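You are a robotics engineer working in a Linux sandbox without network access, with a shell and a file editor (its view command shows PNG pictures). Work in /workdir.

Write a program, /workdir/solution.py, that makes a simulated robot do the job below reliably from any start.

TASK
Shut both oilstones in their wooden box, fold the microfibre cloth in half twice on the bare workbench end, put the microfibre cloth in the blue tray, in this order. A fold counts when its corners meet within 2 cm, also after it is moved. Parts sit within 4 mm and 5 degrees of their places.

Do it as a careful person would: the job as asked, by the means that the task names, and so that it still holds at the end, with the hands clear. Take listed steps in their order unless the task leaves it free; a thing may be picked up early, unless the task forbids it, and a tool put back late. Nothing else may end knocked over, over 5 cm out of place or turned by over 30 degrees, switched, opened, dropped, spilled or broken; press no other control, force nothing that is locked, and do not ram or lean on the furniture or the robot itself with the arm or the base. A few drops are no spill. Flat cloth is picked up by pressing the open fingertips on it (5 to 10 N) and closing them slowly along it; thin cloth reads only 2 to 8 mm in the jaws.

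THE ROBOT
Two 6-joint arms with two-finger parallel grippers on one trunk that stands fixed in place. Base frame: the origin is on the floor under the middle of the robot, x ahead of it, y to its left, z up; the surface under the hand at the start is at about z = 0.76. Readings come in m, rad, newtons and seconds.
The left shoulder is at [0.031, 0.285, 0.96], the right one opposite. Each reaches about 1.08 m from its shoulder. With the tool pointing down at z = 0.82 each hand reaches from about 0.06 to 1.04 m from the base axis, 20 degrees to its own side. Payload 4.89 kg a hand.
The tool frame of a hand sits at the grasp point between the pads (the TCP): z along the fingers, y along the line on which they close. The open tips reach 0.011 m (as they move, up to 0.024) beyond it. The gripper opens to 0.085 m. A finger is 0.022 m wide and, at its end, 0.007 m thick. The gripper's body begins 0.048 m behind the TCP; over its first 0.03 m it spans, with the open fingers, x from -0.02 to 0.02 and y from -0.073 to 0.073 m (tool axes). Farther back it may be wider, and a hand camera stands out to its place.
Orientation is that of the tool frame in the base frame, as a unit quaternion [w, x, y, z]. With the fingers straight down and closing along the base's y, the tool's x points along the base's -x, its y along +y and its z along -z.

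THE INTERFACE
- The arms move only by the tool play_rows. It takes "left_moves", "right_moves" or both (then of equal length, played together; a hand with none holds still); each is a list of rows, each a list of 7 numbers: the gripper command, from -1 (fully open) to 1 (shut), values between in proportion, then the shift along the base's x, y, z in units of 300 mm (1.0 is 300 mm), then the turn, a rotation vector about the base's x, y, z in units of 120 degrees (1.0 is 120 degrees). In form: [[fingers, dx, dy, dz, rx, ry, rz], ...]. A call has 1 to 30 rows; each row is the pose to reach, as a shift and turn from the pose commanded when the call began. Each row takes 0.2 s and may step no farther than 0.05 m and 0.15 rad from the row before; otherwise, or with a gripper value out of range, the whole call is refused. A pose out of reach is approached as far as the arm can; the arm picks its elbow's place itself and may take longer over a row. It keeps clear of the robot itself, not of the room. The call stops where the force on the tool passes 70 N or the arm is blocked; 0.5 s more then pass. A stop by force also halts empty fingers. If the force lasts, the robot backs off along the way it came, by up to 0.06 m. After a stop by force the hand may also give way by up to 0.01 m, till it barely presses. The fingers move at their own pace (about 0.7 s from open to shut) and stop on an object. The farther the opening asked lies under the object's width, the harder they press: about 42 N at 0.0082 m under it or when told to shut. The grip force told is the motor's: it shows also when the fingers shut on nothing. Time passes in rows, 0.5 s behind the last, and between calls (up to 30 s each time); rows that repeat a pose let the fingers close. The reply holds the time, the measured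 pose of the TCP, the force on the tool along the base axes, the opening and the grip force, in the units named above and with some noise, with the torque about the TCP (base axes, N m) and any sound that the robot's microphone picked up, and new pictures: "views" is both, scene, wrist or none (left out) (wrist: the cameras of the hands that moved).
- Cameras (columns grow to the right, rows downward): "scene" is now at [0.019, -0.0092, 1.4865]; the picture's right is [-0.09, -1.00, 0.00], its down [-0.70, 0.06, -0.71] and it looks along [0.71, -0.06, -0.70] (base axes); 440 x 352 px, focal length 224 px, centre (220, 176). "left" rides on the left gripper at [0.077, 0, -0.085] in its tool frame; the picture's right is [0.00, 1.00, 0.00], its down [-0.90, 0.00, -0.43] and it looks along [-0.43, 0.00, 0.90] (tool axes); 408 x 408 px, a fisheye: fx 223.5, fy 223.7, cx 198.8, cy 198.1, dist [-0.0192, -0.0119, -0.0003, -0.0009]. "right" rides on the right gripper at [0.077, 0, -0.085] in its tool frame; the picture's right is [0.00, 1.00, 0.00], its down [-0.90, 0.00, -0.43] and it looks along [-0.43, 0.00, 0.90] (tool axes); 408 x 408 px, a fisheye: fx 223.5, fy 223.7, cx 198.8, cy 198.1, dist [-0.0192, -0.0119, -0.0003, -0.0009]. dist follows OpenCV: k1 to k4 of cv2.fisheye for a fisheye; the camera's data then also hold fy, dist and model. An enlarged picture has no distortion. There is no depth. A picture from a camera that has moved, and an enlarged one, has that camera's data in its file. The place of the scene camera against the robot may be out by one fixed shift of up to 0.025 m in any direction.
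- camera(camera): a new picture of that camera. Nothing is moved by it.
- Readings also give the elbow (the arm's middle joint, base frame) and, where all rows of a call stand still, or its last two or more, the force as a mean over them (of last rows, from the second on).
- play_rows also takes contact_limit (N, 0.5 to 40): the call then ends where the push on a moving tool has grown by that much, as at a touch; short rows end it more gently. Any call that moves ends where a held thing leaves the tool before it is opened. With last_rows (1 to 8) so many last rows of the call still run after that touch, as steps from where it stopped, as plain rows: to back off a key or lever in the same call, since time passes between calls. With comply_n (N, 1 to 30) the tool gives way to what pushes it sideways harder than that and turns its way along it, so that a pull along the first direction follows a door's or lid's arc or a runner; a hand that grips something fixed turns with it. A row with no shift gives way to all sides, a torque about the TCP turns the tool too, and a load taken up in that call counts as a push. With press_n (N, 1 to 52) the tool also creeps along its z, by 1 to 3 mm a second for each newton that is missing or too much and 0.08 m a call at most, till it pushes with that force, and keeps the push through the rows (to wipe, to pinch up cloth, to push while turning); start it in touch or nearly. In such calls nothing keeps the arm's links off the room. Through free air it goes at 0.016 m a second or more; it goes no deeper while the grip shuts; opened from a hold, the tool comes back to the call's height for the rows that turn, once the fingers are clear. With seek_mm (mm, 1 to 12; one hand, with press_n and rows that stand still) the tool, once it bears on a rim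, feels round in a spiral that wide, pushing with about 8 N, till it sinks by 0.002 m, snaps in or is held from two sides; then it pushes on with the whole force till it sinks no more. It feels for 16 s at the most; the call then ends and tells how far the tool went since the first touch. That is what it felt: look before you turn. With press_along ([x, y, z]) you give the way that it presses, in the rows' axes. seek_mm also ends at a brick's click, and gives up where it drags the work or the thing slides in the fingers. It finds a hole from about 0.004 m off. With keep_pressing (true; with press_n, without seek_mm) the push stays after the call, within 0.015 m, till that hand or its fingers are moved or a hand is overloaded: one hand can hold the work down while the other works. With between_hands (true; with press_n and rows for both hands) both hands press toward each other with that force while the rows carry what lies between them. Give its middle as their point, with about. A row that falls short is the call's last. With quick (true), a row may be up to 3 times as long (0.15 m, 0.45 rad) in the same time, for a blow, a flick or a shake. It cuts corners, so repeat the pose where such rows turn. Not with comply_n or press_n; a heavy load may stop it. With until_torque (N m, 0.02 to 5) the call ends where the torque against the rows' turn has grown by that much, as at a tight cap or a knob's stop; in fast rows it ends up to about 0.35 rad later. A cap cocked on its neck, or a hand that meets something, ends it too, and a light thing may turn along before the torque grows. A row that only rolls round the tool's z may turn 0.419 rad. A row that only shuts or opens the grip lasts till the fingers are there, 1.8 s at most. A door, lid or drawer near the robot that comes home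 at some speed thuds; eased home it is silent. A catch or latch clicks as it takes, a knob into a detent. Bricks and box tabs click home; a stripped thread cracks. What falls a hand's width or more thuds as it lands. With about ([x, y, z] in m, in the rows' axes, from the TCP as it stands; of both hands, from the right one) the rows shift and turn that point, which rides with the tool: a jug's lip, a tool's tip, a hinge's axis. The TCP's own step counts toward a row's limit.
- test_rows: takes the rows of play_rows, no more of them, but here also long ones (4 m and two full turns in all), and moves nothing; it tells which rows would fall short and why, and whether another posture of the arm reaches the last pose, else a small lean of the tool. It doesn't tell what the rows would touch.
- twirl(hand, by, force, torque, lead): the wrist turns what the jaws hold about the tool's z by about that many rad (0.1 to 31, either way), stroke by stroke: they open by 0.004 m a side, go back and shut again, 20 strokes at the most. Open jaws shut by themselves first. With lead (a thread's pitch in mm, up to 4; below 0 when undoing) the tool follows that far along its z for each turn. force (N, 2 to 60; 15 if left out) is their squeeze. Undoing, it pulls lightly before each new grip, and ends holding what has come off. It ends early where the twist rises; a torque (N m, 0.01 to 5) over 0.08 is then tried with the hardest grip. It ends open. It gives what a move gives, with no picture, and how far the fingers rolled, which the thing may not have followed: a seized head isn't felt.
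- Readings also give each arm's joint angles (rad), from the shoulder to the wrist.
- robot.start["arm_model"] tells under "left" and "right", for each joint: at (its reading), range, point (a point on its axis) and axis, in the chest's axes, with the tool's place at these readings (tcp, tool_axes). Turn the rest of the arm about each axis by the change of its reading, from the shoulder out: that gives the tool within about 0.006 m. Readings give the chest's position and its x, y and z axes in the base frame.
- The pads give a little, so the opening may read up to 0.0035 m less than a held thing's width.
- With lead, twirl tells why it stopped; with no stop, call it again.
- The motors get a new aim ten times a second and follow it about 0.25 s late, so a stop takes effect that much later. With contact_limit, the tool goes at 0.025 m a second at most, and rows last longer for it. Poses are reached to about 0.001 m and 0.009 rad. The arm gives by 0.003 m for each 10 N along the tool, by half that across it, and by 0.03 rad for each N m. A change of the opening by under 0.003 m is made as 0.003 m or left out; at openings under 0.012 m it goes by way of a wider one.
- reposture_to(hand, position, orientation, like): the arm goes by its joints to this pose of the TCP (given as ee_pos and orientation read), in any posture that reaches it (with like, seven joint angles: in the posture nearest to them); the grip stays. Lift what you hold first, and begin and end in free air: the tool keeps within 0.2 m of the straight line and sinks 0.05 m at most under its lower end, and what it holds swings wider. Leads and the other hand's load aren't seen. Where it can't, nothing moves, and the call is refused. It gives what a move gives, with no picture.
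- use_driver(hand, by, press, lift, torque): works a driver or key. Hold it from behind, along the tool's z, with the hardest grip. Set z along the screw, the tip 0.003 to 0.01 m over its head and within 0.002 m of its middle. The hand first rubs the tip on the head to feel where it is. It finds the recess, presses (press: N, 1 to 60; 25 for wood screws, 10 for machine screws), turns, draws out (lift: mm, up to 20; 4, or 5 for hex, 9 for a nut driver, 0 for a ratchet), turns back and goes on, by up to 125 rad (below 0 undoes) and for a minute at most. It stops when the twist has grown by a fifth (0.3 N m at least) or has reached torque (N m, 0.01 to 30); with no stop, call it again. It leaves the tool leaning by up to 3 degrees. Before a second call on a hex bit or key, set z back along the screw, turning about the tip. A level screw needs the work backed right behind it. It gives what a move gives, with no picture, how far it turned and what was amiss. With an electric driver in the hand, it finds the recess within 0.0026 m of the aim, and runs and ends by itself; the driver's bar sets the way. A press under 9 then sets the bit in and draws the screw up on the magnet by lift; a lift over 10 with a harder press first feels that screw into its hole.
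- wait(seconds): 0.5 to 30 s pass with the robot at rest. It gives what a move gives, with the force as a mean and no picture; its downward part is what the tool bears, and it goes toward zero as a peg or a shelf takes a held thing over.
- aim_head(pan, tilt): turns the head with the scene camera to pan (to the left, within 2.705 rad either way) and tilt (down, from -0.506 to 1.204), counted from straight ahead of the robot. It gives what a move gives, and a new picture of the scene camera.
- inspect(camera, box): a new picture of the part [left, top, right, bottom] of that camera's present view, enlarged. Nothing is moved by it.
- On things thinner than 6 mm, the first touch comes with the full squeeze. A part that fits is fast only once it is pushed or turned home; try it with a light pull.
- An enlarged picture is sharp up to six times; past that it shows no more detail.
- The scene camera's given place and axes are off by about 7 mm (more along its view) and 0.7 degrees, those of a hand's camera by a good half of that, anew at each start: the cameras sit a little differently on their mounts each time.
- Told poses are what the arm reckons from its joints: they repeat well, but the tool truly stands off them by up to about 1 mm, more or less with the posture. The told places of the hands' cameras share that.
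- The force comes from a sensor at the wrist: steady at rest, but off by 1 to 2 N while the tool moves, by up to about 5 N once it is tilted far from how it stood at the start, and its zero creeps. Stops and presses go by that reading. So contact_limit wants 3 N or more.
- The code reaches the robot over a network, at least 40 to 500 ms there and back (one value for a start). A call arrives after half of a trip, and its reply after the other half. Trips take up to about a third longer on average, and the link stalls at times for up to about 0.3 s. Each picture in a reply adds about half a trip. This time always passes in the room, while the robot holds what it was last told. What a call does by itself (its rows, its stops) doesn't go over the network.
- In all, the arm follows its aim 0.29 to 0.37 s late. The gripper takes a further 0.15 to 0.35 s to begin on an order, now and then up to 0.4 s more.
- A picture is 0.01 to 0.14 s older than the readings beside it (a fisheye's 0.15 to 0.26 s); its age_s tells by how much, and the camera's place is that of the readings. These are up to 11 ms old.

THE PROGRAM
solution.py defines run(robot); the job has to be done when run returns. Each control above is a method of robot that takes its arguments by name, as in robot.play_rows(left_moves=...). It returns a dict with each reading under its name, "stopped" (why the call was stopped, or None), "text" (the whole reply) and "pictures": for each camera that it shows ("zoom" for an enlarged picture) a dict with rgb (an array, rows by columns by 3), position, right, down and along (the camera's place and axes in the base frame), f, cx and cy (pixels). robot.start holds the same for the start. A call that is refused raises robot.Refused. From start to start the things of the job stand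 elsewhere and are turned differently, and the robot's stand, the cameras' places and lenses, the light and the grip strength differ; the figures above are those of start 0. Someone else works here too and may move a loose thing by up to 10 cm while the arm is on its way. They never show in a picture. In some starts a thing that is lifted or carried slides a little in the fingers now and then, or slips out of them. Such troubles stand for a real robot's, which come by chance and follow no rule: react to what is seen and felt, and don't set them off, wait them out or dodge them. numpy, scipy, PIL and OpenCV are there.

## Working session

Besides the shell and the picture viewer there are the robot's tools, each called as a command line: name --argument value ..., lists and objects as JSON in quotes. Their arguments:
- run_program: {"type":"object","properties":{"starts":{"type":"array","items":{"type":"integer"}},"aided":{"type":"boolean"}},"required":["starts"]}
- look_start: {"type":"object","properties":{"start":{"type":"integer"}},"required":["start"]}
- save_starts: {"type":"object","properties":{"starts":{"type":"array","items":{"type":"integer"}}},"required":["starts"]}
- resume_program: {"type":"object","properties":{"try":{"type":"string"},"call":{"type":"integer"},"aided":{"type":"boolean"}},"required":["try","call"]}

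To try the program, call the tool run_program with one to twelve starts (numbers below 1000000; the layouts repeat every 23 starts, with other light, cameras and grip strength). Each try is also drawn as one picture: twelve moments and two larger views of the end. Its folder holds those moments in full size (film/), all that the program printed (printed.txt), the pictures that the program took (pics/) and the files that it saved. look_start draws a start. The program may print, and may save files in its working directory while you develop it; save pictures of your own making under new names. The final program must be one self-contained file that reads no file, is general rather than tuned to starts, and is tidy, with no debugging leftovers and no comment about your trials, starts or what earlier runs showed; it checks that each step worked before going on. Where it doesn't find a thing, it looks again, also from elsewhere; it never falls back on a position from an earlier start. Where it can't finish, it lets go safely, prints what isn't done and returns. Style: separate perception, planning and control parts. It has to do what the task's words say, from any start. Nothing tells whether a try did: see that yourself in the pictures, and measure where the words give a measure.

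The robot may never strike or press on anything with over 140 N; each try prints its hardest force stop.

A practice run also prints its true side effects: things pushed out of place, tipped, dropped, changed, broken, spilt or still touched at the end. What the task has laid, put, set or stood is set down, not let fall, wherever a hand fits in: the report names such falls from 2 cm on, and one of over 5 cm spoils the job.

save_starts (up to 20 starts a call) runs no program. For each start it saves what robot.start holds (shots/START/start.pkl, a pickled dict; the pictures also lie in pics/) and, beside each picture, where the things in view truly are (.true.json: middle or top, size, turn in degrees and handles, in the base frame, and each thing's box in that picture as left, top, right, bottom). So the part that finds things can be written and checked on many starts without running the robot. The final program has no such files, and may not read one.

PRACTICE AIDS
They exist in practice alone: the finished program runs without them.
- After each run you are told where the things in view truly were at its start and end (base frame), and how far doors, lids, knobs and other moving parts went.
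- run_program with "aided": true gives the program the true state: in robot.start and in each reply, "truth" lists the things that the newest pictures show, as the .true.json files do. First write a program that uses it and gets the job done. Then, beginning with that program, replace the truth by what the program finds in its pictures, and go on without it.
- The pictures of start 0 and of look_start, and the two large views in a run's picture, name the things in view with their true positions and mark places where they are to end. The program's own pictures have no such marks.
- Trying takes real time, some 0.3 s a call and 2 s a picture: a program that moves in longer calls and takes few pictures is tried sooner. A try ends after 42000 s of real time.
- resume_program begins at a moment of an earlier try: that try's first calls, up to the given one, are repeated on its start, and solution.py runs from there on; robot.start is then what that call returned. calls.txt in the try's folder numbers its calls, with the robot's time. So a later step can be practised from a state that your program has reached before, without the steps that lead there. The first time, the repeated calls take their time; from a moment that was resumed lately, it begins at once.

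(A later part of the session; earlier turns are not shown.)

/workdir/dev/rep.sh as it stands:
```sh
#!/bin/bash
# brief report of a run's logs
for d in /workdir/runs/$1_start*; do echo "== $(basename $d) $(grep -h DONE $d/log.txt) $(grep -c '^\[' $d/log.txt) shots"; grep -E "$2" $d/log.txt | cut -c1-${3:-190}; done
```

run_program --starts '[0,16,1,2,5,7,9,10,13,14,18,19]' --aided true

```text
start 0: the program ran to its end; ended at 205 s after 92 calls; force stops 0; side effects: none; picture: runs/016_start0/film.png
truly, at the start (base frame, m): wooden box middle [0.885, -0.12, 0.769], turned 80.0 degrees; long oilstone middle [0.643, -0.265, 0.776], turned -89.0 degrees; short oilstone middle [0.644, -0.368, 0.776], turned -89.0 degrees; wooden lid middle [0.743, -0.312, 0.775], turned -93.0 degrees; microfibre cloth middle [0.773, 0.162, 0.763], its own corners [[0.605, 0.329, 0.763], [0.608, 0.005, 0.764], [0.931, 0.002, 0.763], [0.927, 0.325, 0.765]], 100% lying open; bare workbench end top [0.71, -0.04, 0.76], turned -90.0 degrees; hone tray top [0.693, -0.316, 0.764], turned -91.0 degrees; blue tray middle [0.693, -0.316, 0.77], turned -91.0 degrees
truly, at the end (base frame, m): wooden box middle [0.885, -0.12, 0.769], turned 80.0 degrees; wooden lid middle [0.886, -0.12, 0.789], turned -100.0 degrees; microfibre cloth middle [0.773, 0.162, 0.763], its own corners [[0.605, 0.329, 0.763], [0.608, 0.005, 0.764], [0.931, 0.002, 0.763], [0.927, 0.325, 0.765]], 100% lying open; bare workbench end top [0.71, -0.04, 0.76], turned -90.0 degrees; hone tray top [0.693, -0.316, 0.764], turned -91.0 degrees; charger clip jaw middle [0.81, 0.419, 0.772], turned to -0.0 degrees (shut 0.0, open 22.0); blue tray middle [0.693, -0.316, 0.77], turned -91.0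 degrees; charger clip middle [0.811, 0.417, 0.766], turned -80.0 degrees; old battery charger middle [0.898, 0.524, 0.827], turned -80.0 degrees; charger lead middle [0.782, 0.533, 0.786]
truly, parts that move: charger clip jaw turns from 0 (shut) to 22 (open) degrees: -0 at the start, -0 to -0 on the way, -0 at the end

start 16: the program ran to its end; ended at 137 s after 68 calls; force stops 0; side effects: none; picture: runs/016_start16/film.png
truly, at the start (base frame, m): wooden box middle [0.935, -0.193, 0.769], turned -68.0 degrees; long oilstone middle [0.944, -0.47, 0.776], turned 93.0 degrees; short oilstone middle [0.94, -0.368, 0.776], turned 93.0 degrees; wooden lid middle [0.843, -0.428, 0.775], turned 89.0 degrees; microfibre cloth middle [0.796, 0.084, 0.763], its own corners [[0.617, 0.239, 0.763], [0.642, -0.084, 0.764], [0.965, -0.064, 0.763], [0.939, 0.257, 0.765]], 100% lying open; bare workbench end top [0.81, -0.14, 0.76], turned -90.0 degrees; hone tray top [0.893, -0.422, 0.764], turned 91.0 degrees
truly, at the end (base frame, m): wooden box middle [0.935, -0.193, 0.769], turned -68.0 degrees; long oilstone middle [0.925, -0.166, 0.78], turned 113.0 degrees; short oilstone middle [0.953, -0.235, 0.78], turned -68.0 degrees; wooden lid middle [0.936, -0.193, 0.789], turned -68.0 degrees; microfibre cloth middle [0.796, 0.084, 0.763], its own corners [[0.617, 0.239, 0.763], [0.642, -0.084, 0.764], [0.965, -0.064, 0.763], [0.939, 0.257, 0.765]], 100% lying open; bare workbench end top [0.81, -0.14, 0.76], turned -90.0 degrees; hone tray top [0.893, -0.422, 0.764], turned 91.0 degrees
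EXCEPTION Trouble('it lies out of reach')

start 1: the program ran to its end; ended at 157 s after 79 calls; force stops 0; side effects: none; picture: runs/016_start1/film.png
truly, at the start (base frame, m): wooden box middle [0.862, -0.157, 0.769], turned -32.0 degrees; long oilstone middle [0.715, -0.328, 0.776], turned -176.0 degrees; short oilstone middle [0.612, -0.335, 0.776], turned -176.0 degrees; wooden lid middle [0.674, -0.43, 0.775], turned -180.0 degrees; microfibre cloth middle [0.752, 0.061, 0.763], its own corners [[0.606, 0.246, 0.763], [0.571, -0.076, 0.764], [0.887, -0.117, 0.766], [0.926, 0.204, 0.765]], 100% lying open; bare workbench end top [0.71, -0.14, 0.76], turned -90.0 degrees; hone tray top [0.667, -0.38, 0.764], turned -178.0 degrees; blue tray middle [0.667, -0.38, 0.77], turned -178.0 degrees
truly, at the end (base frame, m): wooden box middle [0.862, -0.157, 0.769], turned -32.0 degrees; wooden lid middle [0.863, -0.157, 0.792], turned 148.0 degrees; microfibre cloth middle [0.752, 0.061, 0.763], its own corners [[0.606, 0.246, 0.763], [0.571, -0.076, 0.764], [0.887, -0.117, 0.765], [0.926, 0.204, 0.765]], 100% lying open; bare workbench end top [0.71, -0.14, 0.76], turned -90.0 degrees; hone tray top [0.667, -0.38, 0.764], turned -178.0 degrees; blue tray middle [0.667, -0.38, 0.77], turned -178.0 degrees; charger clip jaw middle [0.81, 0.32, 0.772], turned to -0.0 degrees (shut 0.0, open 22.0); charger clip middle [0.811, 0.317, 0.766], turned -80.0 degrees; old battery charger middle [0.898, 0.425, 0.827], turned -80.0 degrees
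truly, parts that move: charger clip jaw turns from 0 (shut) to 22 (open) degrees: -0 at the start, -0 to -0 on the way, -0 at the end

start 2: the program ran to its end; ended at 186 s after 83 calls; force stops 0; side effects: none; picture: runs/016_start2/film.png
truly, at the start (base frame, m): wooden box middle [0.877, -0.126, 0.769], turned 65.0 degrees; long oilstone middle [0.594, -0.26, 0.776], turned -82.0 degrees; short oilstone middle [0.608, -0.362, 0.776], turned -82.0 degrees; wooden lid middle [0.699, -0.293, 0.775], turned -86.0 degrees; microfibre cloth middle [0.736, 0.16, 0.763], its own corners [[0.557, 0.315, 0.763], [0.582, -0.007, 0.764], [0.904, 0.011, 0.763], [0.88, 0.333, 0.765]], 100% lying open; bare workbench end top [0.71, -0.04, 0.76], turned -90.0 degrees; hone tray top [0.65, -0.304, 0.764], turned -84.0 degrees; blue tray middle [0.65, -0.304, 0.77], turned -84.0 degrees
truly, at the end (base frame, m): wooden box middle [0.878, -0.126, 0.769], turned 65.0 degrees; wooden lid middle [0.878, -0.127, 0.789], turned -115.0 degrees; microfibre cloth middle [0.736, 0.16, 0.763], its own corners [[0.557, 0.315, 0.763], [0.582, -0.007, 0.764], [0.904, 0.011, 0.763], [0.88, 0.333, 0.765]], 100% lying open; bare workbench end top [0.71, -0.04, 0.76], turned -90.0 degrees; hone tray top [0.65, -0.304, 0.764], turned -84.0 degrees; blue tray middle [0.65, -0.304, 0.77], turned -84.0 degrees; charger clip jaw middle [0.81, 0.42, 0.772], turned to -0.0 degrees (shut 0.0, open 22.0); charger clip middle [0.811, 0.417, 0.766], turned -80.0 degrees; old battery charger middle [0.898, 0.525, 0.827], turned -80.0 degrees; charger lead middle [0.782, 0.533, 0.786]
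truly, parts that move: charger clip jaw turns from 0 (shut) to 22 (open) degrees: -0 at the start, -0 to -0 on the way, -0 at the end

start 5: the program ran to its end; ended at 176 s after 92 calls; force stops 0; side effects: none; picture: runs/016_start5/film.png
truly, at the start (base frame, m): wooden box middle [0.873, -0.029, 0.769], turned -7.0 degrees; long oilstone middle [0.6, -0.264, 0.776], turned -91.0 degrees; short oilstone middle [0.597, -0.367, 0.776], turned -91.0 degrees; wooden lid middle [0.698, -0.314, 0.775], turned -95.0 degrees; microfibre cloth middle [0.727, 0.191, 0.763], its own corners [[0.556, 0.355, 0.763], [0.565, 0.031, 0.764], [0.888, 0.034, 0.763], [0.879, 0.357, 0.765]], 100% lying open; bare workbench end top [0.71, -0.04, 0.76], turned -90.0 degrees; hone tray top [0.648, -0.317, 0.764], turned -93.0 degrees; blue tray middle [0.648, -0.317, 0.77], turned -93.0 degrees; charger clip jaw middle [0.81, 0.419, 0.772], turned to -0.0 degrees (shut 0.0, open 22.0); charger clip middle [0.811, 0.417, 0.766], turned -80.0 degrees
truly, at the end (base frame, m): wooden box middle [0.876, -0.029, 0.769], turned -7.0 degrees; wooden lid middle [0.877, -0.03, 0.789], turned 174.0 degrees; microfibre cloth middle [0.727, 0.191, 0.763], its own corners [[0.556, 0.355, 0.763], [0.565, 0.031, 0.764], [0.888, 0.034, 0.763], [0.879, 0.357, 0.765]], 100% lying open; bare workbench end top [0.71, -0.04, 0.76], turned -90.0 degrees; hone tray top [0.647, -0.317, 0.764], turned -93.0 degrees; blue tray middle [0.647, -0.317, 0.77], turned -93.0 degrees; charger clip jaw middle [0.81, 0.419, 0.772], turned to -0.0 degrees (shut 0.0, open 22.0); charger clip middle [0.811, 0.417, 0.766], turned -80.0 degrees; old battery charger middle [0.898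, 0.524, 0.827], turned -80.0 degrees; charger lead middle [0.782, 0.533, 0.786]
truly, parts that move: charger clip jaw turns from 0 (shut) to 22 (open) degrees: -0 at the start, -0 to -0 on the way, -0 at the end

start 7: the program ran to its end; ended at 147 s after 75 calls; force stops 0; side effects: none; picture: runs/016_start7/film.png
truly, at the start (base frame, m): wooden box middle [0.938, -0.178, 0.769], turned -102.0 degrees; long oilstone middle [0.658, -0.265, 0.776], turned -88.0 degrees; short oilstone middle [0.66, -0.368, 0.776], turned -88.0 degrees; wooden lid middle [0.758, -0.31, 0.775], turned -92.0 degrees; microfibre cloth middle [0.837, 0.182, 0.763], its own corners [[0.659, 0.338, 0.763], [0.682, 0.016, 0.764], [1.005, 0.032, 0.763], [0.982, 0.354, 0.765]], 100% lying open; bare workbench end top [0.76, -0.04, 0.76], turned -90.0 degrees; hone tray top [0.708, -0.315, 0.764], turned -90.0 degrees; blue tray middle [0.708, -0.315, 0.77], turned -90.0 degrees
truly, at the end (base frame, m): wooden box middle [0.938, -0.178, 0.769], turned -102.0 degrees; wooden lid middle [0.938, -0.179, 0.789], turned -102.0 degrees; microfibre cloth middle [0.837, 0.182, 0.763], its own corners [[0.659, 0.338, 0.763], [0.682, 0.016, 0.764], [1.005, 0.032, 0.763], [0.982, 0.354, 0.765]], 100% lying open; bare workbench end top [0.76, -0.04, 0.76], turned -90.0 degrees; hone tray top [0.708, -0.315, 0.764], turned -90.0 degrees; charger clip jaw middle [0.86, 0.419, 0.772], turned to -0.0 degrees (shut 0.0, open 22.0); charger clip middle [0.861, 0.417, 0.766], turned -80.0 degrees; blue tray middle [0.708, -0.315, 0.77], turned -90.0 degrees; old battery charger middle [0.948, 0.524, 0.827], turned -80.0 degrees; charger lead middle [0.832, 0.533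, 0.786]; timber offcut middle [1.237, 0.153, 0.795], turned -60.0 degrees; crumpled paper sack middle [1.175, 0.469, 0.845], turned -90.0 degrees
truly, parts that move: charger clip jaw turns from 0 (shut) to 22 (open) degrees: -0 at the start, -0 to -0 on the way, -0 at the end

start 9: the program ran to its end; ended at 179 s after 97 calls; force stops 0; side effects: none; picture: runs/016_start9/film.png
truly, at the start (base frame, m): wooden box middle [0.888, -0.106, 0.769], turned 10.0 degrees; long oilstone middle [0.651, -0.276, 0.776], turned -88.0 degrees; short oilstone middle [0.654, -0.379, 0.776], turned -88.0 degrees; wooden lid middle [0.751, -0.32, 0.775], turned -92.0 degrees; microfibre cloth middle [0.825, 0.169, 0.763], its own corners [[0.667, 0.345, 0.763], [0.651, 0.022, 0.764], [0.974, 0.0, 0.763], [0.989, 0.323, 0.765]], 100% lying open; bare workbench end top [0.76, -0.04, 0.76], turned -90.0 degrees; hone tray top [0.701, -0.326, 0.764], turned -90.0 degrees; blue tray middle [0.701, -0.326, 0.77], turned -90.0 degrees
truly, at the end (base frame, m): wooden box middle [0.891, -0.106, 0.769], turned 10.0 degrees; wooden lid middle [0.891, -0.105, 0.789], turned -170.0 degrees; microfibre cloth middle [0.825, 0.169, 0.763], its own corners [[0.667, 0.345, 0.763], [0.651, 0.022, 0.764], [0.974, 0.0, 0.763], [0.989, 0.323, 0.765]], 100% lying open; bare workbench end top [0.76, -0.04, 0.76], turned -90.0 degrees; hone tray top [0.701, -0.326, 0.764], turned -90.0 degrees; blue tray middle [0.701, -0.326, 0.77], turned -90.0 degrees; charger clip jaw middle [0.86, 0.419, 0.772], turned to -0.0 degrees (shut 0.0, open 22.0); charger clip middle [0.861, 0.417, 0.766], turned -80.0 degrees; old battery charger middle [0.948, 0.524, 0.827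], turned -80.0 degrees; timber offcut middle [1.237, 0.153, 0.795], turned -60.0 degrees; charger lead middle [0.832, 0.533, 0.786]
truly, parts that move: charger clip jaw turns from 0 (shut) to 22 (open) degrees: -0 at the start, -0 to -0 on the way, -0 at the end

start 10: the program ran to its end; ended at 159 s after 76 calls; force stops 0; side effects: none; picture: runs/016_start10/film.png
truly, at the start (base frame, m): wooden box middle [0.846, -0.085, 0.769], turned 56.0 degrees; long oilstone middle [0.63, -0.271, 0.776], turned -87.0 degrees; short oilstone middle [0.633, -0.374, 0.776], turned -87.0 degrees; wooden lid middle [0.731, -0.314, 0.775], turned -91.0 degrees; microfibre cloth middle [0.732, 0.2, 0.763], its own corners [[0.556, 0.359, 0.763], [0.575, 0.036, 0.764], [0.897, 0.048, 0.763], [0.879, 0.37, 0.765]], 100% lying open; bare workbench end top [0.71, -0.04, 0.76], turned -90.0 degrees; hone tray top [0.681, -0.32, 0.764], turned -89.0 degrees; blue tray middle [0.681, -0.32, 0.77], turned -89.0 degrees
truly, at the end (base frame, m): wooden box middle [0.846, -0.086, 0.769], turned 55.0 degrees; wooden lid middle [0.847, -0.086, 0.789], turned -125.0 degrees; microfibre cloth middle [0.732, 0.2, 0.763], its own corners [[0.556, 0.359, 0.763], [0.575, 0.036, 0.764], [0.897, 0.048, 0.763], [0.879, 0.37, 0.765]], 100% lying open; bare workbench end top [0.71, -0.04, 0.76], turned -90.0 degrees; hone tray top [0.681, -0.32, 0.764], turned -89.0 degrees; charger clip jaw middle [0.81, 0.419, 0.772], turned to -0.0 degrees (shut 0.0, open 22.0); blue tray middle [0.681, -0.32, 0.77], turned -89.0 degrees; charger clip middle [0.811, 0.417, 0.766], turned -80.0 degrees; old battery charger middle [0.898, 0.524, 0.827], turned -80.0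 degrees; charger lead middle [0.782, 0.533, 0.786]
truly, parts that move: charger clip jaw turns from 0 (shut) to 22 (open) degrees: -0 at the start, -0 to -0 on the way, -0 at the end

start 13: the program ran to its end; ended at 153 s after 76 calls; force stops 0; side effects: none; picture: runs/016_start13/film.png
truly, at the start (base frame, m): wooden box middle [0.906, -0.226, 0.769], turned 65.0 degrees; long oilstone middle [0.59, -0.268, 0.776], turned -84.0 degrees; short oilstone middle [0.6, -0.37, 0.776], turned -84.0 degrees; wooden lid middle [0.694, -0.305, 0.775], turned -88.0 degrees; microfibre cloth middle [0.76, 0.131, 0.763], its own corners [[0.569, 0.271, 0.763], [0.62, -0.048, 0.764], [0.94, -0.003, 0.763], [0.889, 0.315, 0.765]], 100% lying open; bare workbench end top [0.71, -0.04, 0.76], turned -90.0 degrees; hone tray top [0.644, -0.314, 0.764], turned -86.0 degrees; blue tray middle [0.644, -0.314, 0.77], turned -86.0 degrees
truly, at the end (base frame, m): wooden box middle [0.906, -0.226, 0.769], turned 65.0 degrees; wooden lid middle [0.906, -0.227, 0.789], turned -115.0 degrees; microfibre cloth middle [0.76, 0.131, 0.763], its own corners [[0.569, 0.271, 0.763], [0.62, -0.048, 0.764], [0.94, -0.003, 0.763], [0.889, 0.315, 0.765]], 100% lying open; bare workbench end top [0.71, -0.04, 0.76], turned -90.0 degrees; hone tray top [0.644, -0.314, 0.764], turned -86.0 degrees; blue tray middle [0.644, -0.314, 0.77], turned -86.0 degrees; charger clip jaw middle [0.81, 0.42, 0.772], turned to -0.0 degrees (shut 0.0, open 22.0); charger clip middle [0.811, 0.417, 0.766], turned -80.0 degrees; old battery charger middle [0.898, 0.525, 0.827], turned -80.0 degrees
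truly, parts that move: charger clip jaw turns from 0 (shut) to 22 (open) degrees: -0 at the start, -0 to -0 on the way, -0 at the end

start 14: the program ran to its end; ended at 165 s after 91 calls; force stops 0; side effects: none; picture: runs/016_start14/film.png
truly, at the start (base frame, m): wooden box middle [0.924, -0.155, 0.769], turned 7.0 degrees; long oilstone middle [0.963, -0.408, 0.776], turned 95.0 degrees; short oilstone middle [0.955, -0.305, 0.776], turned 95.0 degrees; wooden lid middle [0.86, -0.368, 0.775], turned 91.0 degrees; microfibre cloth middle [0.771, 0.129, 0.763], its own corners [[0.597, 0.29, 0.763], [0.612, -0.034, 0.764], [0.935, -0.025, 0.763], [0.92, 0.298, 0.765]], 100% lying open; bare workbench end top [0.76, -0.09, 0.76], turned -90.0 degrees; hone tray top [0.91, -0.361, 0.764], turned 93.0 degrees; blue tray middle [0.91, -0.361, 0.77], turned 93.0 degrees
truly, at the end (base frame, m): wooden box middle [0.928, -0.155, 0.769], turned 7.0 degrees; wooden lid middle [0.93, -0.155, 0.789], turned 7.0 degrees; microfibre cloth middle [0.771, 0.129, 0.763], its own corners [[0.597, 0.29, 0.763], [0.612, -0.034, 0.764], [0.935, -0.025, 0.763], [0.92, 0.298, 0.765]], 100% lying open; bare workbench end top [0.76, -0.09, 0.76], turned -90.0 degrees; hone tray top [0.91, -0.361, 0.764], turned 93.0 degrees; charger clip jaw middle [0.86, 0.37, 0.772], turned to -0.0 degrees (shut 0.0, open 22.0); charger clip middle [0.861, 0.367, 0.766], turned -80.0 degrees; old battery charger middle [0.948, 0.475, 0.827], turned -80.0 degrees; charger lead middle [0.832, 0.483, 0.786]
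truly, parts that move: charger clip jaw turns from 0 (shut) to 22 (open) degrees: -0 at the start, -0 to -0 on the way, -0 at the end

start 18: the program ran to its end; ended at 168 s after 80 calls; force stops 0; side effects: none; picture: runs/016_start18/film.png
truly, at the start (base frame, m): wooden box middle [0.917, -0.09, 0.769], turned -66.0 degrees; long oilstone middle [0.594, -0.373, 0.776], turned 6.0 degrees; short oilstone middle [0.696, -0.363, 0.776], turned 6.0 degrees; wooden lid middle [0.631, -0.269, 0.775], turned 2.0 degrees; microfibre cloth middle [0.76, 0.159, 0.763], its own corners [[0.551, 0.269, 0.763], [0.649, -0.039, 0.764], [0.958, 0.053, 0.763], [0.86, 0.36, 0.765]], 100% lying open; bare workbench end top [0.71, -0.04, 0.76], turned -90.0 degrees; hone tray top [0.64, -0.319, 0.764], turned 4.0 degrees; blue tray middle [0.64, -0.319, 0.77], turned 4.0 degrees
truly, at the end (base frame, m): wooden box middle [0.918, -0.091, 0.769], turned -66.0 degrees; wooden lid middle [0.918, -0.091, 0.789], turned -66.0 degrees; microfibre cloth middle [0.76, 0.159, 0.763], its own corners [[0.551, 0.269, 0.763], [0.649, -0.039, 0.764], [0.958, 0.053, 0.763], [0.86, 0.36, 0.765]], 100% lying open; bare workbench end top [0.71, -0.04, 0.76], turned -90.0 degrees; hone tray top [0.64, -0.319, 0.764], turned 4.0 degrees; blue tray middle [0.64, -0.319, 0.77], turned 4.0 degrees; charger clip jaw middle [0.81, 0.419, 0.772], turned to -0.0 degrees (shut 0.0, open 22.0); charger clip middle [0.811, 0.417, 0.766], turned -80.0 degrees; old battery charger middle [0.898, 0.524, 0.827], turned -80.0 degrees; charger lead middle [0.782, 0.533, 0.786]
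truly, parts that move: charger clip jaw turns from 0 (shut) to 22 (open) degrees: -0 at the start, -0 to -0 on the way, -0 at the end

start 19: the program ran to its end; ended at 162 s after 87 calls; force stops 0; side effects: none; picture: runs/016_start19/film.png
truly, at the start (base frame, m): wooden box middle [0.934, -0.26, 0.769], turned 37.0 degrees; long oilstone middle [0.644, -0.32, 0.776], turned -87.0 degrees; short oilstone middle [0.647, -0.423, 0.776], turned -87.0 degrees; wooden lid middle [0.745, -0.364, 0.775], turned -91.0 degrees; microfibre cloth middle [0.782, 0.094, 0.763], its own corners [[0.627, 0.272, 0.763], [0.607, -0.051, 0.764], [0.929, -0.076, 0.763], [0.949, 0.246, 0.765]], 100% lying open; bare workbench end top [0.76, -0.09, 0.76], turned -90.0 degrees; hone tray top [0.695, -0.37, 0.764], turned -89.0 degrees; blue tray middle [0.695, -0.37, 0.77], turned -89.0 degrees
truly, at the end (base frame, m): wooden box middle [0.934, -0.261, 0.769], turned 37.0 degrees; wooden lid middle [0.934, -0.261, 0.789], turned -144.0 degrees; microfibre cloth middle [0.782, 0.094, 0.763], its own corners [[0.627, 0.272, 0.763], [0.607, -0.051, 0.764], [0.929, -0.076, 0.763], [0.949, 0.246, 0.765]], 100% lying open; bare workbench end top [0.76, -0.09, 0.76], turned -90.0 degrees; hone tray top [0.695, -0.37, 0.764], turned -89.0 degrees; blue tray middle [0.695, -0.37, 0.77], turned -89.0 degrees; charger clip jaw middle [0.86, 0.37, 0.772], turned to -0.0 degrees (shut 0.0, open 22.0); charger clip middle [0.861, 0.367, 0.766], turned -80.0 degrees
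truly, parts that move: charger clip jaw turns from 0 (shut) to 22 (open) degrees: -0 at the start, -0 to -0 on the way, -0 at the end
```

```bash
cd /workdir; dev/rep.sh 016 "TROUBLE|MISS|STOP|down (8|12)|TEXT" 150; grep -E "lid|down|over|held" runs/016_start1/log.txt | cut -c1-170 | tail -12; tail -12 runs/016_start16/log.txt
```

```text
== 016_start0 DONE 173.0 30 shots
  STOP 23 stopped in row 6 (right hand): the held thing left the tool; the commanded pose is now the measured one
TROUBLE the long oilstone was lost or held up on its way
== 016_start1 DONE 127.4 27 shots
== 016_start10 DONE 130.3 25 shots
  down 8 True 0.2
== 016_start13 DONE 124.5 25 shots
  down 8 True -0.2
== 016_start14 DONE 138.1 27 shots
  down 8 True 10.1
  down 12 True 9.8
  down 8 True 9.3
  down 12 True 8.4
  down 8 True 8.1
  down 12 True 2.3
== 016_start16 DONE 132.2 21 shots
  down 8 True 0.8
== 016_start18 DONE 136.9 27 shots
  down 8 True 0.5
== 016_start19 DONE 135.6 28 shots
  down 8 True 0.5
  down 8 True 4.1
  down 12 True 3.9
== 016_start2 DONE 155.1 27 shots
TROUBLE the fingers did not get hold of the long oilstone
== 016_start5 DONE 148.4 27 shots
  down 8 True 3.8
  down 12 True 2.3
  down 8 True 9.9
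  down 12 False 1.0
  down 8 True 9.8
  down 12 True 7.3
  down 8 True 2.1
== 016_start7 DONE 119.5 25 shots
== 016_start9 DONE 151.7 28 shots
  down 8 True 8.7
  down 12 False 1.3
  down 8 True 8.9
  down 12 False 1.0
  down 8 True 8.3
  down 12 False 1.2
  down 8 True 1.2
  over [0.1, -0.0, 0.3, 1.9, -0.7, 3.5] extra tilt 0.0 TRUE ([0.3, 0.3, 20.0], 0.0, 0)
  down 5 True -0.3
   held 0.78 [0.3, -0.1, 0.2] [0.0, -0.6, -0.0] ERR ([0.9, -0.3, -0.4], 0.2, 0)
  over [0.3, -0.2, 0.1, 0.1, -1.0, -2.3] extra tilt 0.0 TRUE ([-0.1, -0.2, 20.0], 0.0, 1)
  down 5 True -0.5
spot wooden lid 0.88 0.0 [673.9, -431.2, 764.0] 0.4 0.0 moved 38.8 ERR ([-0.1, -1.2, 0.5], 0.4, 0) 
spot wooden lid 0.88 0.1 [674.3, -431.1, 764.0] 0.3 0.0 moved 0.4 ERR ([0.3, -1.1, 0.5], 0.3, 0) 
take wooden lid lean 0.0 yaws [0.3, -32.1] spare 78.4
   held 0.82 [0.1, -0.7, -0.1] [0.0, 0.1, -0.0] ERR ([-0.3, -1.5, 0.2], -0.1, 0)
  over [0.2, 0.0, 0.3, 4.2, 3.2, 0.1] extra tilt 0.0 TRUE ([0.0, 0.0, 19.5], 0.0, 0)
  down 5 True 1.7
check wooden lid 0.79 0.79 [-0.1, 0.0, 0.0] -0.0 TRUE ([0.8, 0.5, 2.5], 0.0, 2)
    for pose in calibration_poses(self.rig.arms[hand], self.between() - (back, 0.0, 0.0))]
                ~~~~~~~~~~~~~~~~~^^^^^^^^^^^^^^^^^^^^^^^^^^^^^^^^^^^^^^^^^^^^^^^^^^^^^^^^
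  File "solution.py", line 586, in calibration_poses
    return [arm.within(tool_pose((centre[0] + dx, centre[1] + arm.side * dy, BENCH + 0.16 + dz), -arm.side * yaw))
            ~~~~~~~~~~^^^^^^^^^^^^^^^^^^^^^^^^^^^^^^^^^^^^^^^^^^^^^^^^^^^^^^^^^^^^^^^^^^^^^^^^^^^^^^^^^^^^^^^^^^^^
  File "solution.py", line 542, in within
    return self.leaning(pose, self.lean_needed(pose, about, spare), about)
                              ~~~~~~~~~~~~~~~~^^^^^^^^^^^^^^^^^^^^
  File "solution.py", line 537, in lean_needed
    raise Trouble("it lies out of reach")
<run_path>.Trouble: it lies out of reach
```

```bash
cd /workdir && ls && wc -l src/*.py dev/*.py && cat src/a_head.py src/b_view.py
```

```text
dev
pics
runs
shots
solution.py
src
start0
view
   144 src/a_head.py
   109 src/b_view.py
    75 src/c_calib.py
   152 src/d1_parts.py
   110 src/e_plan.py
    95 src/f_control.py
   246 src/g_job.py
   128 dev/base.py
     8 dev/box.py
    47 dev/c1.py
    20 dev/cam.py
    17 dev/cases.py
    23 dev/data.py
    49 dev/devlog.py
    37 dev/e1.py
    35 dev/e2.py
    42 dev/e3.py
    23 dev/e4.py
    26 dev/e5.py
    13 dev/e6.py
    22 dev/e7.py
    43 dev/e8.py
    39 dev/folds.py
   930 dev/lib.py
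     9 dev/mont.py
    10 dev/sh.py
    10 dev/t2.py
    22 dev/t3.py
     9 dev/t4.py
    16 dev/t5.py
    23 dev/t_cal.py
    36 dev/t_find.py
    27 dev/t_fit.py
    25 dev/t_hand.py
    22 dev/t_held.py
     7 dev/t_pol.py
    12 dev/t_scene.py
    10 dev/t_show.py
    13 dev/t_tray.py
    15 dev/table.py
     3 dev/v1.py
    12 dev/v2.py
    23 dev/v3.py
    12 dev/v4.py
    12 dev/v5.py
    12 dev/v6.py
     9 dev/v7.py
  2782 total
"""Shut both oilstones in their box, fold the cloth twice and lay it in the tray.

Units are metres and radians, in the robot's base frame. Poses are 4x4 matrices.
The file has four parts: geometry, perception, planning and control, then the job.
"""
from dataclasses import dataclass
from itertools import combinations, product

import cv2
import numpy as np
from scipy import ndimage
from scipy.optimize import least_squares
from scipy.spatial.transform import Rotation

HANDS = ("left", "right")
SIDE = {"left": 1.0, "right": -1.0}
UP = np.array([0.0, 0.0, 1.0])
OPEN = 0.085
CAMERA = (0.077, 0.0, 0.085)    # how far a hand's camera is behind and above its TCP

BENCH = 0.76
TRAY_FLOOR = BENCH + 0.004
TRAY_RIM = BENCH + 0.020
STACK = 0.032                   # the height of the box with the stones in it
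CARRY_HEIGHT = BENCH + 0.047
WHITE = 252.0                   # the level at which the cameras saturate


@dataclass(frozen=True)
class Part:
    """A thing of known size. Its frame is in the middle of its underside, x along its length."""
    name: str
    size: tuple
    tint: tuple                     # red over green and green over blue, in logarithms, against the bench
    evidence: float = 0.0           # the share of its edges that must show before it counts as seen
    mistakable: float = 0.0         # the turn that leaves it looking much the same
    bevel: float = 0.0009
    pockets: tuple = ()             # (middle, length, width, height of the floor) of each pocket in its top
    seat: tuple = (0.0, 0.0, 0.0)   # where it belongs, in the frame of the box
    grip_depth: float = 0.0         # how far the fingertips reach below its top


CLOTH = Part("microfibre cloth", (0.323, 0.323, 0.003), (-0.165, -0.245))
TRAY = Part("blue tray", (0.232, 0.232, 0.020), (-0.43, -0.50), 0.65, bevel=0.002)
BOX = Part("wooden box", (0.156, 0.054, 0.018), (0.22, 0.35), 0.56, np.pi,
           pockets=((-0.030, 0.082, 0.042, 0.008), (0.045, 0.052, 0.042, 0.008)))
LONG_STONE = Part("long oilstone", (0.080, 0.040, 0.024), (0.45, 0.28), 0.64,
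                  bevel=0.002, seat=(-0.030, 0.0, 0.008), grip_depth=0.012)
SHORT_STONE = Part("short oilstone", (0.050, 0.040, 0.024), (-0.125, -0.145), 0.60, np.pi / 2,
                   bevel=0.002, seat=(0.045, 0.0, 0.008), grip_depth=0.012)
LID = Part("wooden lid", (0.156, 0.054, 0.023), (0.23, 0.34), 0.62, seat=(0.0, 0.0, 0.018), grip_depth=0.017)


class Trouble(Exception):
    """A step did not work out."""


# ================================================================ geometry

def unit(vector):
    return np.asarray(vector, float) / np.linalg.norm(vector)


def direction(yaw):
    return np.array([np.cos(yaw), np.sin(yaw), 0.0])


def bearing(vector):
    return np.arctan2(vector[1], vector[0])


def nearest_angle(angle, reference, period):
    """The angle, give or take whole periods, that lies nearest to the reference."""
    return reference + (angle - reference + period / 2) % period - period / 2


def transform(shift=(0, 0, 0), turn=(0, 0, 0)):
    pose = np.eye(4)
    pose[:3, :3] = Rotation.from_rotvec(turn).as_matrix()
    pose[:3, 3] = shift
    return pose


def flat_pose(position, yaw):
    return transform(position, yaw * UP)


def yaw_of(pose):
    return bearing(pose[:3, 0])


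def tilt_of(pose):
    return np.arccos(min(abs(pose[2, 2]), 1.0))


def apply(pose, points):
    return np.asarray(points, float) @ pose[:3, :3].T + pose[:3, 3]


def shifted(pose, shift):
    return transform(shift) @ pose


def turned(pose, turn, about):
    """The pose, turned by a rotation vector about a point."""
    return transform(about, turn) @ transform(-np.asarray(about)) @ pose


def both_ways(pose):
    return pose, pose @ transform(turn=np.pi * UP)


def turned_like(pose, other):
    """The pose, or the same one end for end, whichever points more like another."""
    return max(both_ways(pose), key=lambda way: way[:3, 0] @ other[:3, 0])


def seat_in(box, part):
    return box @ transform(part.seat)


def overlaps(part, pose, point, margin=0.0):
    """Whether a point lies over a part, seen from above."""
    return bool((abs(apply(np.linalg.inv(pose), point)[:2]) < np.array(part.size[:2]) / 2 + margin).all())


def tool_pose(position, yaw, tilt=(0.0, 0.0)):
    """Fingers down, closing across the yaw, the camera behind; then tilted about x and y."""
    return transform(position, (*tilt, 0.0)) @ transform(turn=yaw * UP) @ np.diag([-1.0, 1.0, -1.0, 1.0])


def tool_coordinates(pose):
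    """The inverse of tool_pose: x, y, z, yaw and the two tilts."""
    axis = np.cross(-UP, pose[:3, 2])
    tilt = axis * tilt_of(pose) / max(np.linalg.norm(axis), 1e-9)
    upright = transform(turn=-tilt) @ pose
    return np.array([*pose[:3, 3], bearing(-upright[:3, 0]), *tilt[:2]])


def fingertip(opening):
    """How far the fingertips reach beyond the TCP."""
    return float(np.interp(opening, [0.02, 0.04, 0.054, 0.07, OPEN], [0.0238, 0.0223, 0.0198, 0.0159, 0.0107]))


# ================================================================ perception

@dataclass
class Calibration:
    """What has been learned about a camera: how it truly sits, and the colour in which it shows the bench."""
    mount: tuple = (0.0,) * 6
    wood: tuple = (0.0,) * 3


class View:
    """One picture, with the camera that took it and the blocks that stand in its way."""

    def __init__(self, picture, calibration=Calibration(), blocks=()):
        self.picture = picture
        self.calibration = calibration
        self.blocks = list(blocks)
        self.rgb = np.asarray(picture["rgb"], np.float32)
        self.told = np.eye(4)
        self.told[:3] = np.transpose([picture[key] for key in ("right", "down", "along", "position")])
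        self.pose = self.told @ transform(calibration.mount[:3], calibration.mount[3:])
        self.eye = self.pose[:3, 3]

    def behind(self, *blocks):
        return View(self.picture, self.calibration, self.blocks + list(blocks))

    def pixels(self, points):
        """Where points show in the picture; far outside it if they don't."""
        picture = self.picture
        x, y, z = np.moveaxis((points - self.eye) @ self.pose[:3, :3], -1, 0)
        radius = np.hypot(x, y) + 1e-12
        angle = np.arctan2(radius, z)
        if picture.get("model") == "fisheye":
            spread = np.where(angle < 0.98, angle * np.polyval([*picture["dist"][::-1], 1.0], angle ** 2), 100.0)
        else:
            spread = np.tan(np.minimum(angle, 1.5))
        return np.stack([picture["cx"] - 0.5 + picture["f"] * x * spread / radius,
                         picture["cy"] - 0.5 + picture.get("fy", picture["f"]) * y * spread / radius], -1)

    def sees(self, points):
        height, width = self.rgb.shape[:2]
        u, v = np.moveaxis(self.pixels(points), -1, 0)
        seen = (u > 1) & (v > 1) & (u < width - 2) & (v < height - 2)
        for pose, low, high in self.blocks:
            into = np.linalg.inv(pose)
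            eye = apply(into, self.eye)
            rays = apply(into, points) - eye + 1e-12
            a, b = (low - eye) / rays, (high - eye) / rays
            enter, leave = np.minimum(a, b).max(-1), np.maximum(a, b).min(-1)
            seen &= ~((enter < leave) & (enter > 0) & (enter < 1))
        return seen

    def sample(self, pixels):
        pixels = pixels.astype(np.float32)
        return cv2.remap(self.rgb, pixels[..., 0], pixels[..., 1], cv2.INTER_LINEAR, borderMode=cv2.BORDER_REPLICATE)

    def tints(self, rgb):
        """Red over green and green over blue, in logarithms, against the bench: the same in sun and shade."""
        return -np.diff(np.log(rgb + 4.0) - self.calibration.wood)

    def off_tint(self, rgb, tint=(0.0, 0.0)):
        """How far colours are from a tint, which strong light washes out toward white."""
        colour = np.exp(np.add(self.calibration.wood, (tint[0], 0.0, -tint[1])))
        darkest = np.minimum(rgb.min(-1) + 4.0, 0.96 * WHITE)
        light = darkest / (1 - (darkest / WHITE) ** 5) ** 0.2 / colour[rgb.argmin(-1)]
        full = light[..., None] * colour
        own = self.tints(full / (1 + (full / WHITE) ** 5) ** 0.2 - 4.0)
        tints = self.tints(rgb)
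        depth = (tints * own).sum(-1) / ((own ** 2).sum(-1) + 1e-9)
        return np.linalg.norm(tints - depth.clip(0.7, 1.3)[..., None] * own, axis=-1)


class Map:
    """A level square of the world as a view shows it; rows run along x, columns along y."""

    def __init__(self, view, centre, height, size, step):
        self.step = step
        self.origin = np.array([centre[0] - size / 2, centre[1] - size / 2, height])
        cells = np.arange(round(size / step) + 1)
        self.points = self.place(np.stack(np.meshgrid(cells, cells, indexing="ij"), -1))
        self.rgb = view.sample(view.pixels(self.points))
        self.seen = view.sees(self.points)
        self.view = view

    def off_tint(self, tint=(0.0, 0.0)):
        return self.view.off_tint(cv2.GaussianBlur(self.rgb, (0, 0), 0.8), tint)

    def place(self, cells):
        cells = np.asarray(cells, float)
        return self.origin + self.step * np.concatenate([cells, np.zeros_like(cells[..., :1])], -1)


def gripper_blocks(tool, opening):
    """Rough blocks around the body and the fingers of a gripper."""
    inner, tip = opening / 2, fingertip(opening)
    blocks = [((-0.040, -0.066, -0.10), (0.038, 0.066, -0.067))]
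    for low, high in (((-0.012, inner - 0.001, tip - 0.040), (0.012, inner + 0.010, tip + 0.001)),
                      ((-0.015, inner + 0.004, tip - 0.055), (0.015, inner + 0.022, tip - 0.018)),
                      ((-0.021, inner + 0.001, -0.07), (0.021, inner + 0.034, tip - 0.040)),
                      ((-0.021, inner / 2 + 0.002, -0.07), (0.021, 0.075, -0.044)),
                      ((-0.021, 0.0, -0.07), (0.021, 0.075, -0.055))):
        blocks += [(low, high), ((low[0], -high[1], low[2]), (high[0], -low[1], high[2]))]
    return [(tool, np.array(low), np.array(high)) for low, high in blocks]


def part_block(part, pose, margin=0.002):
    half = np.array([part.size[0] / 2, part.size[1] / 2, 0.0])
    return pose, -half - margin, half + part.size[2] * UP + margin
```

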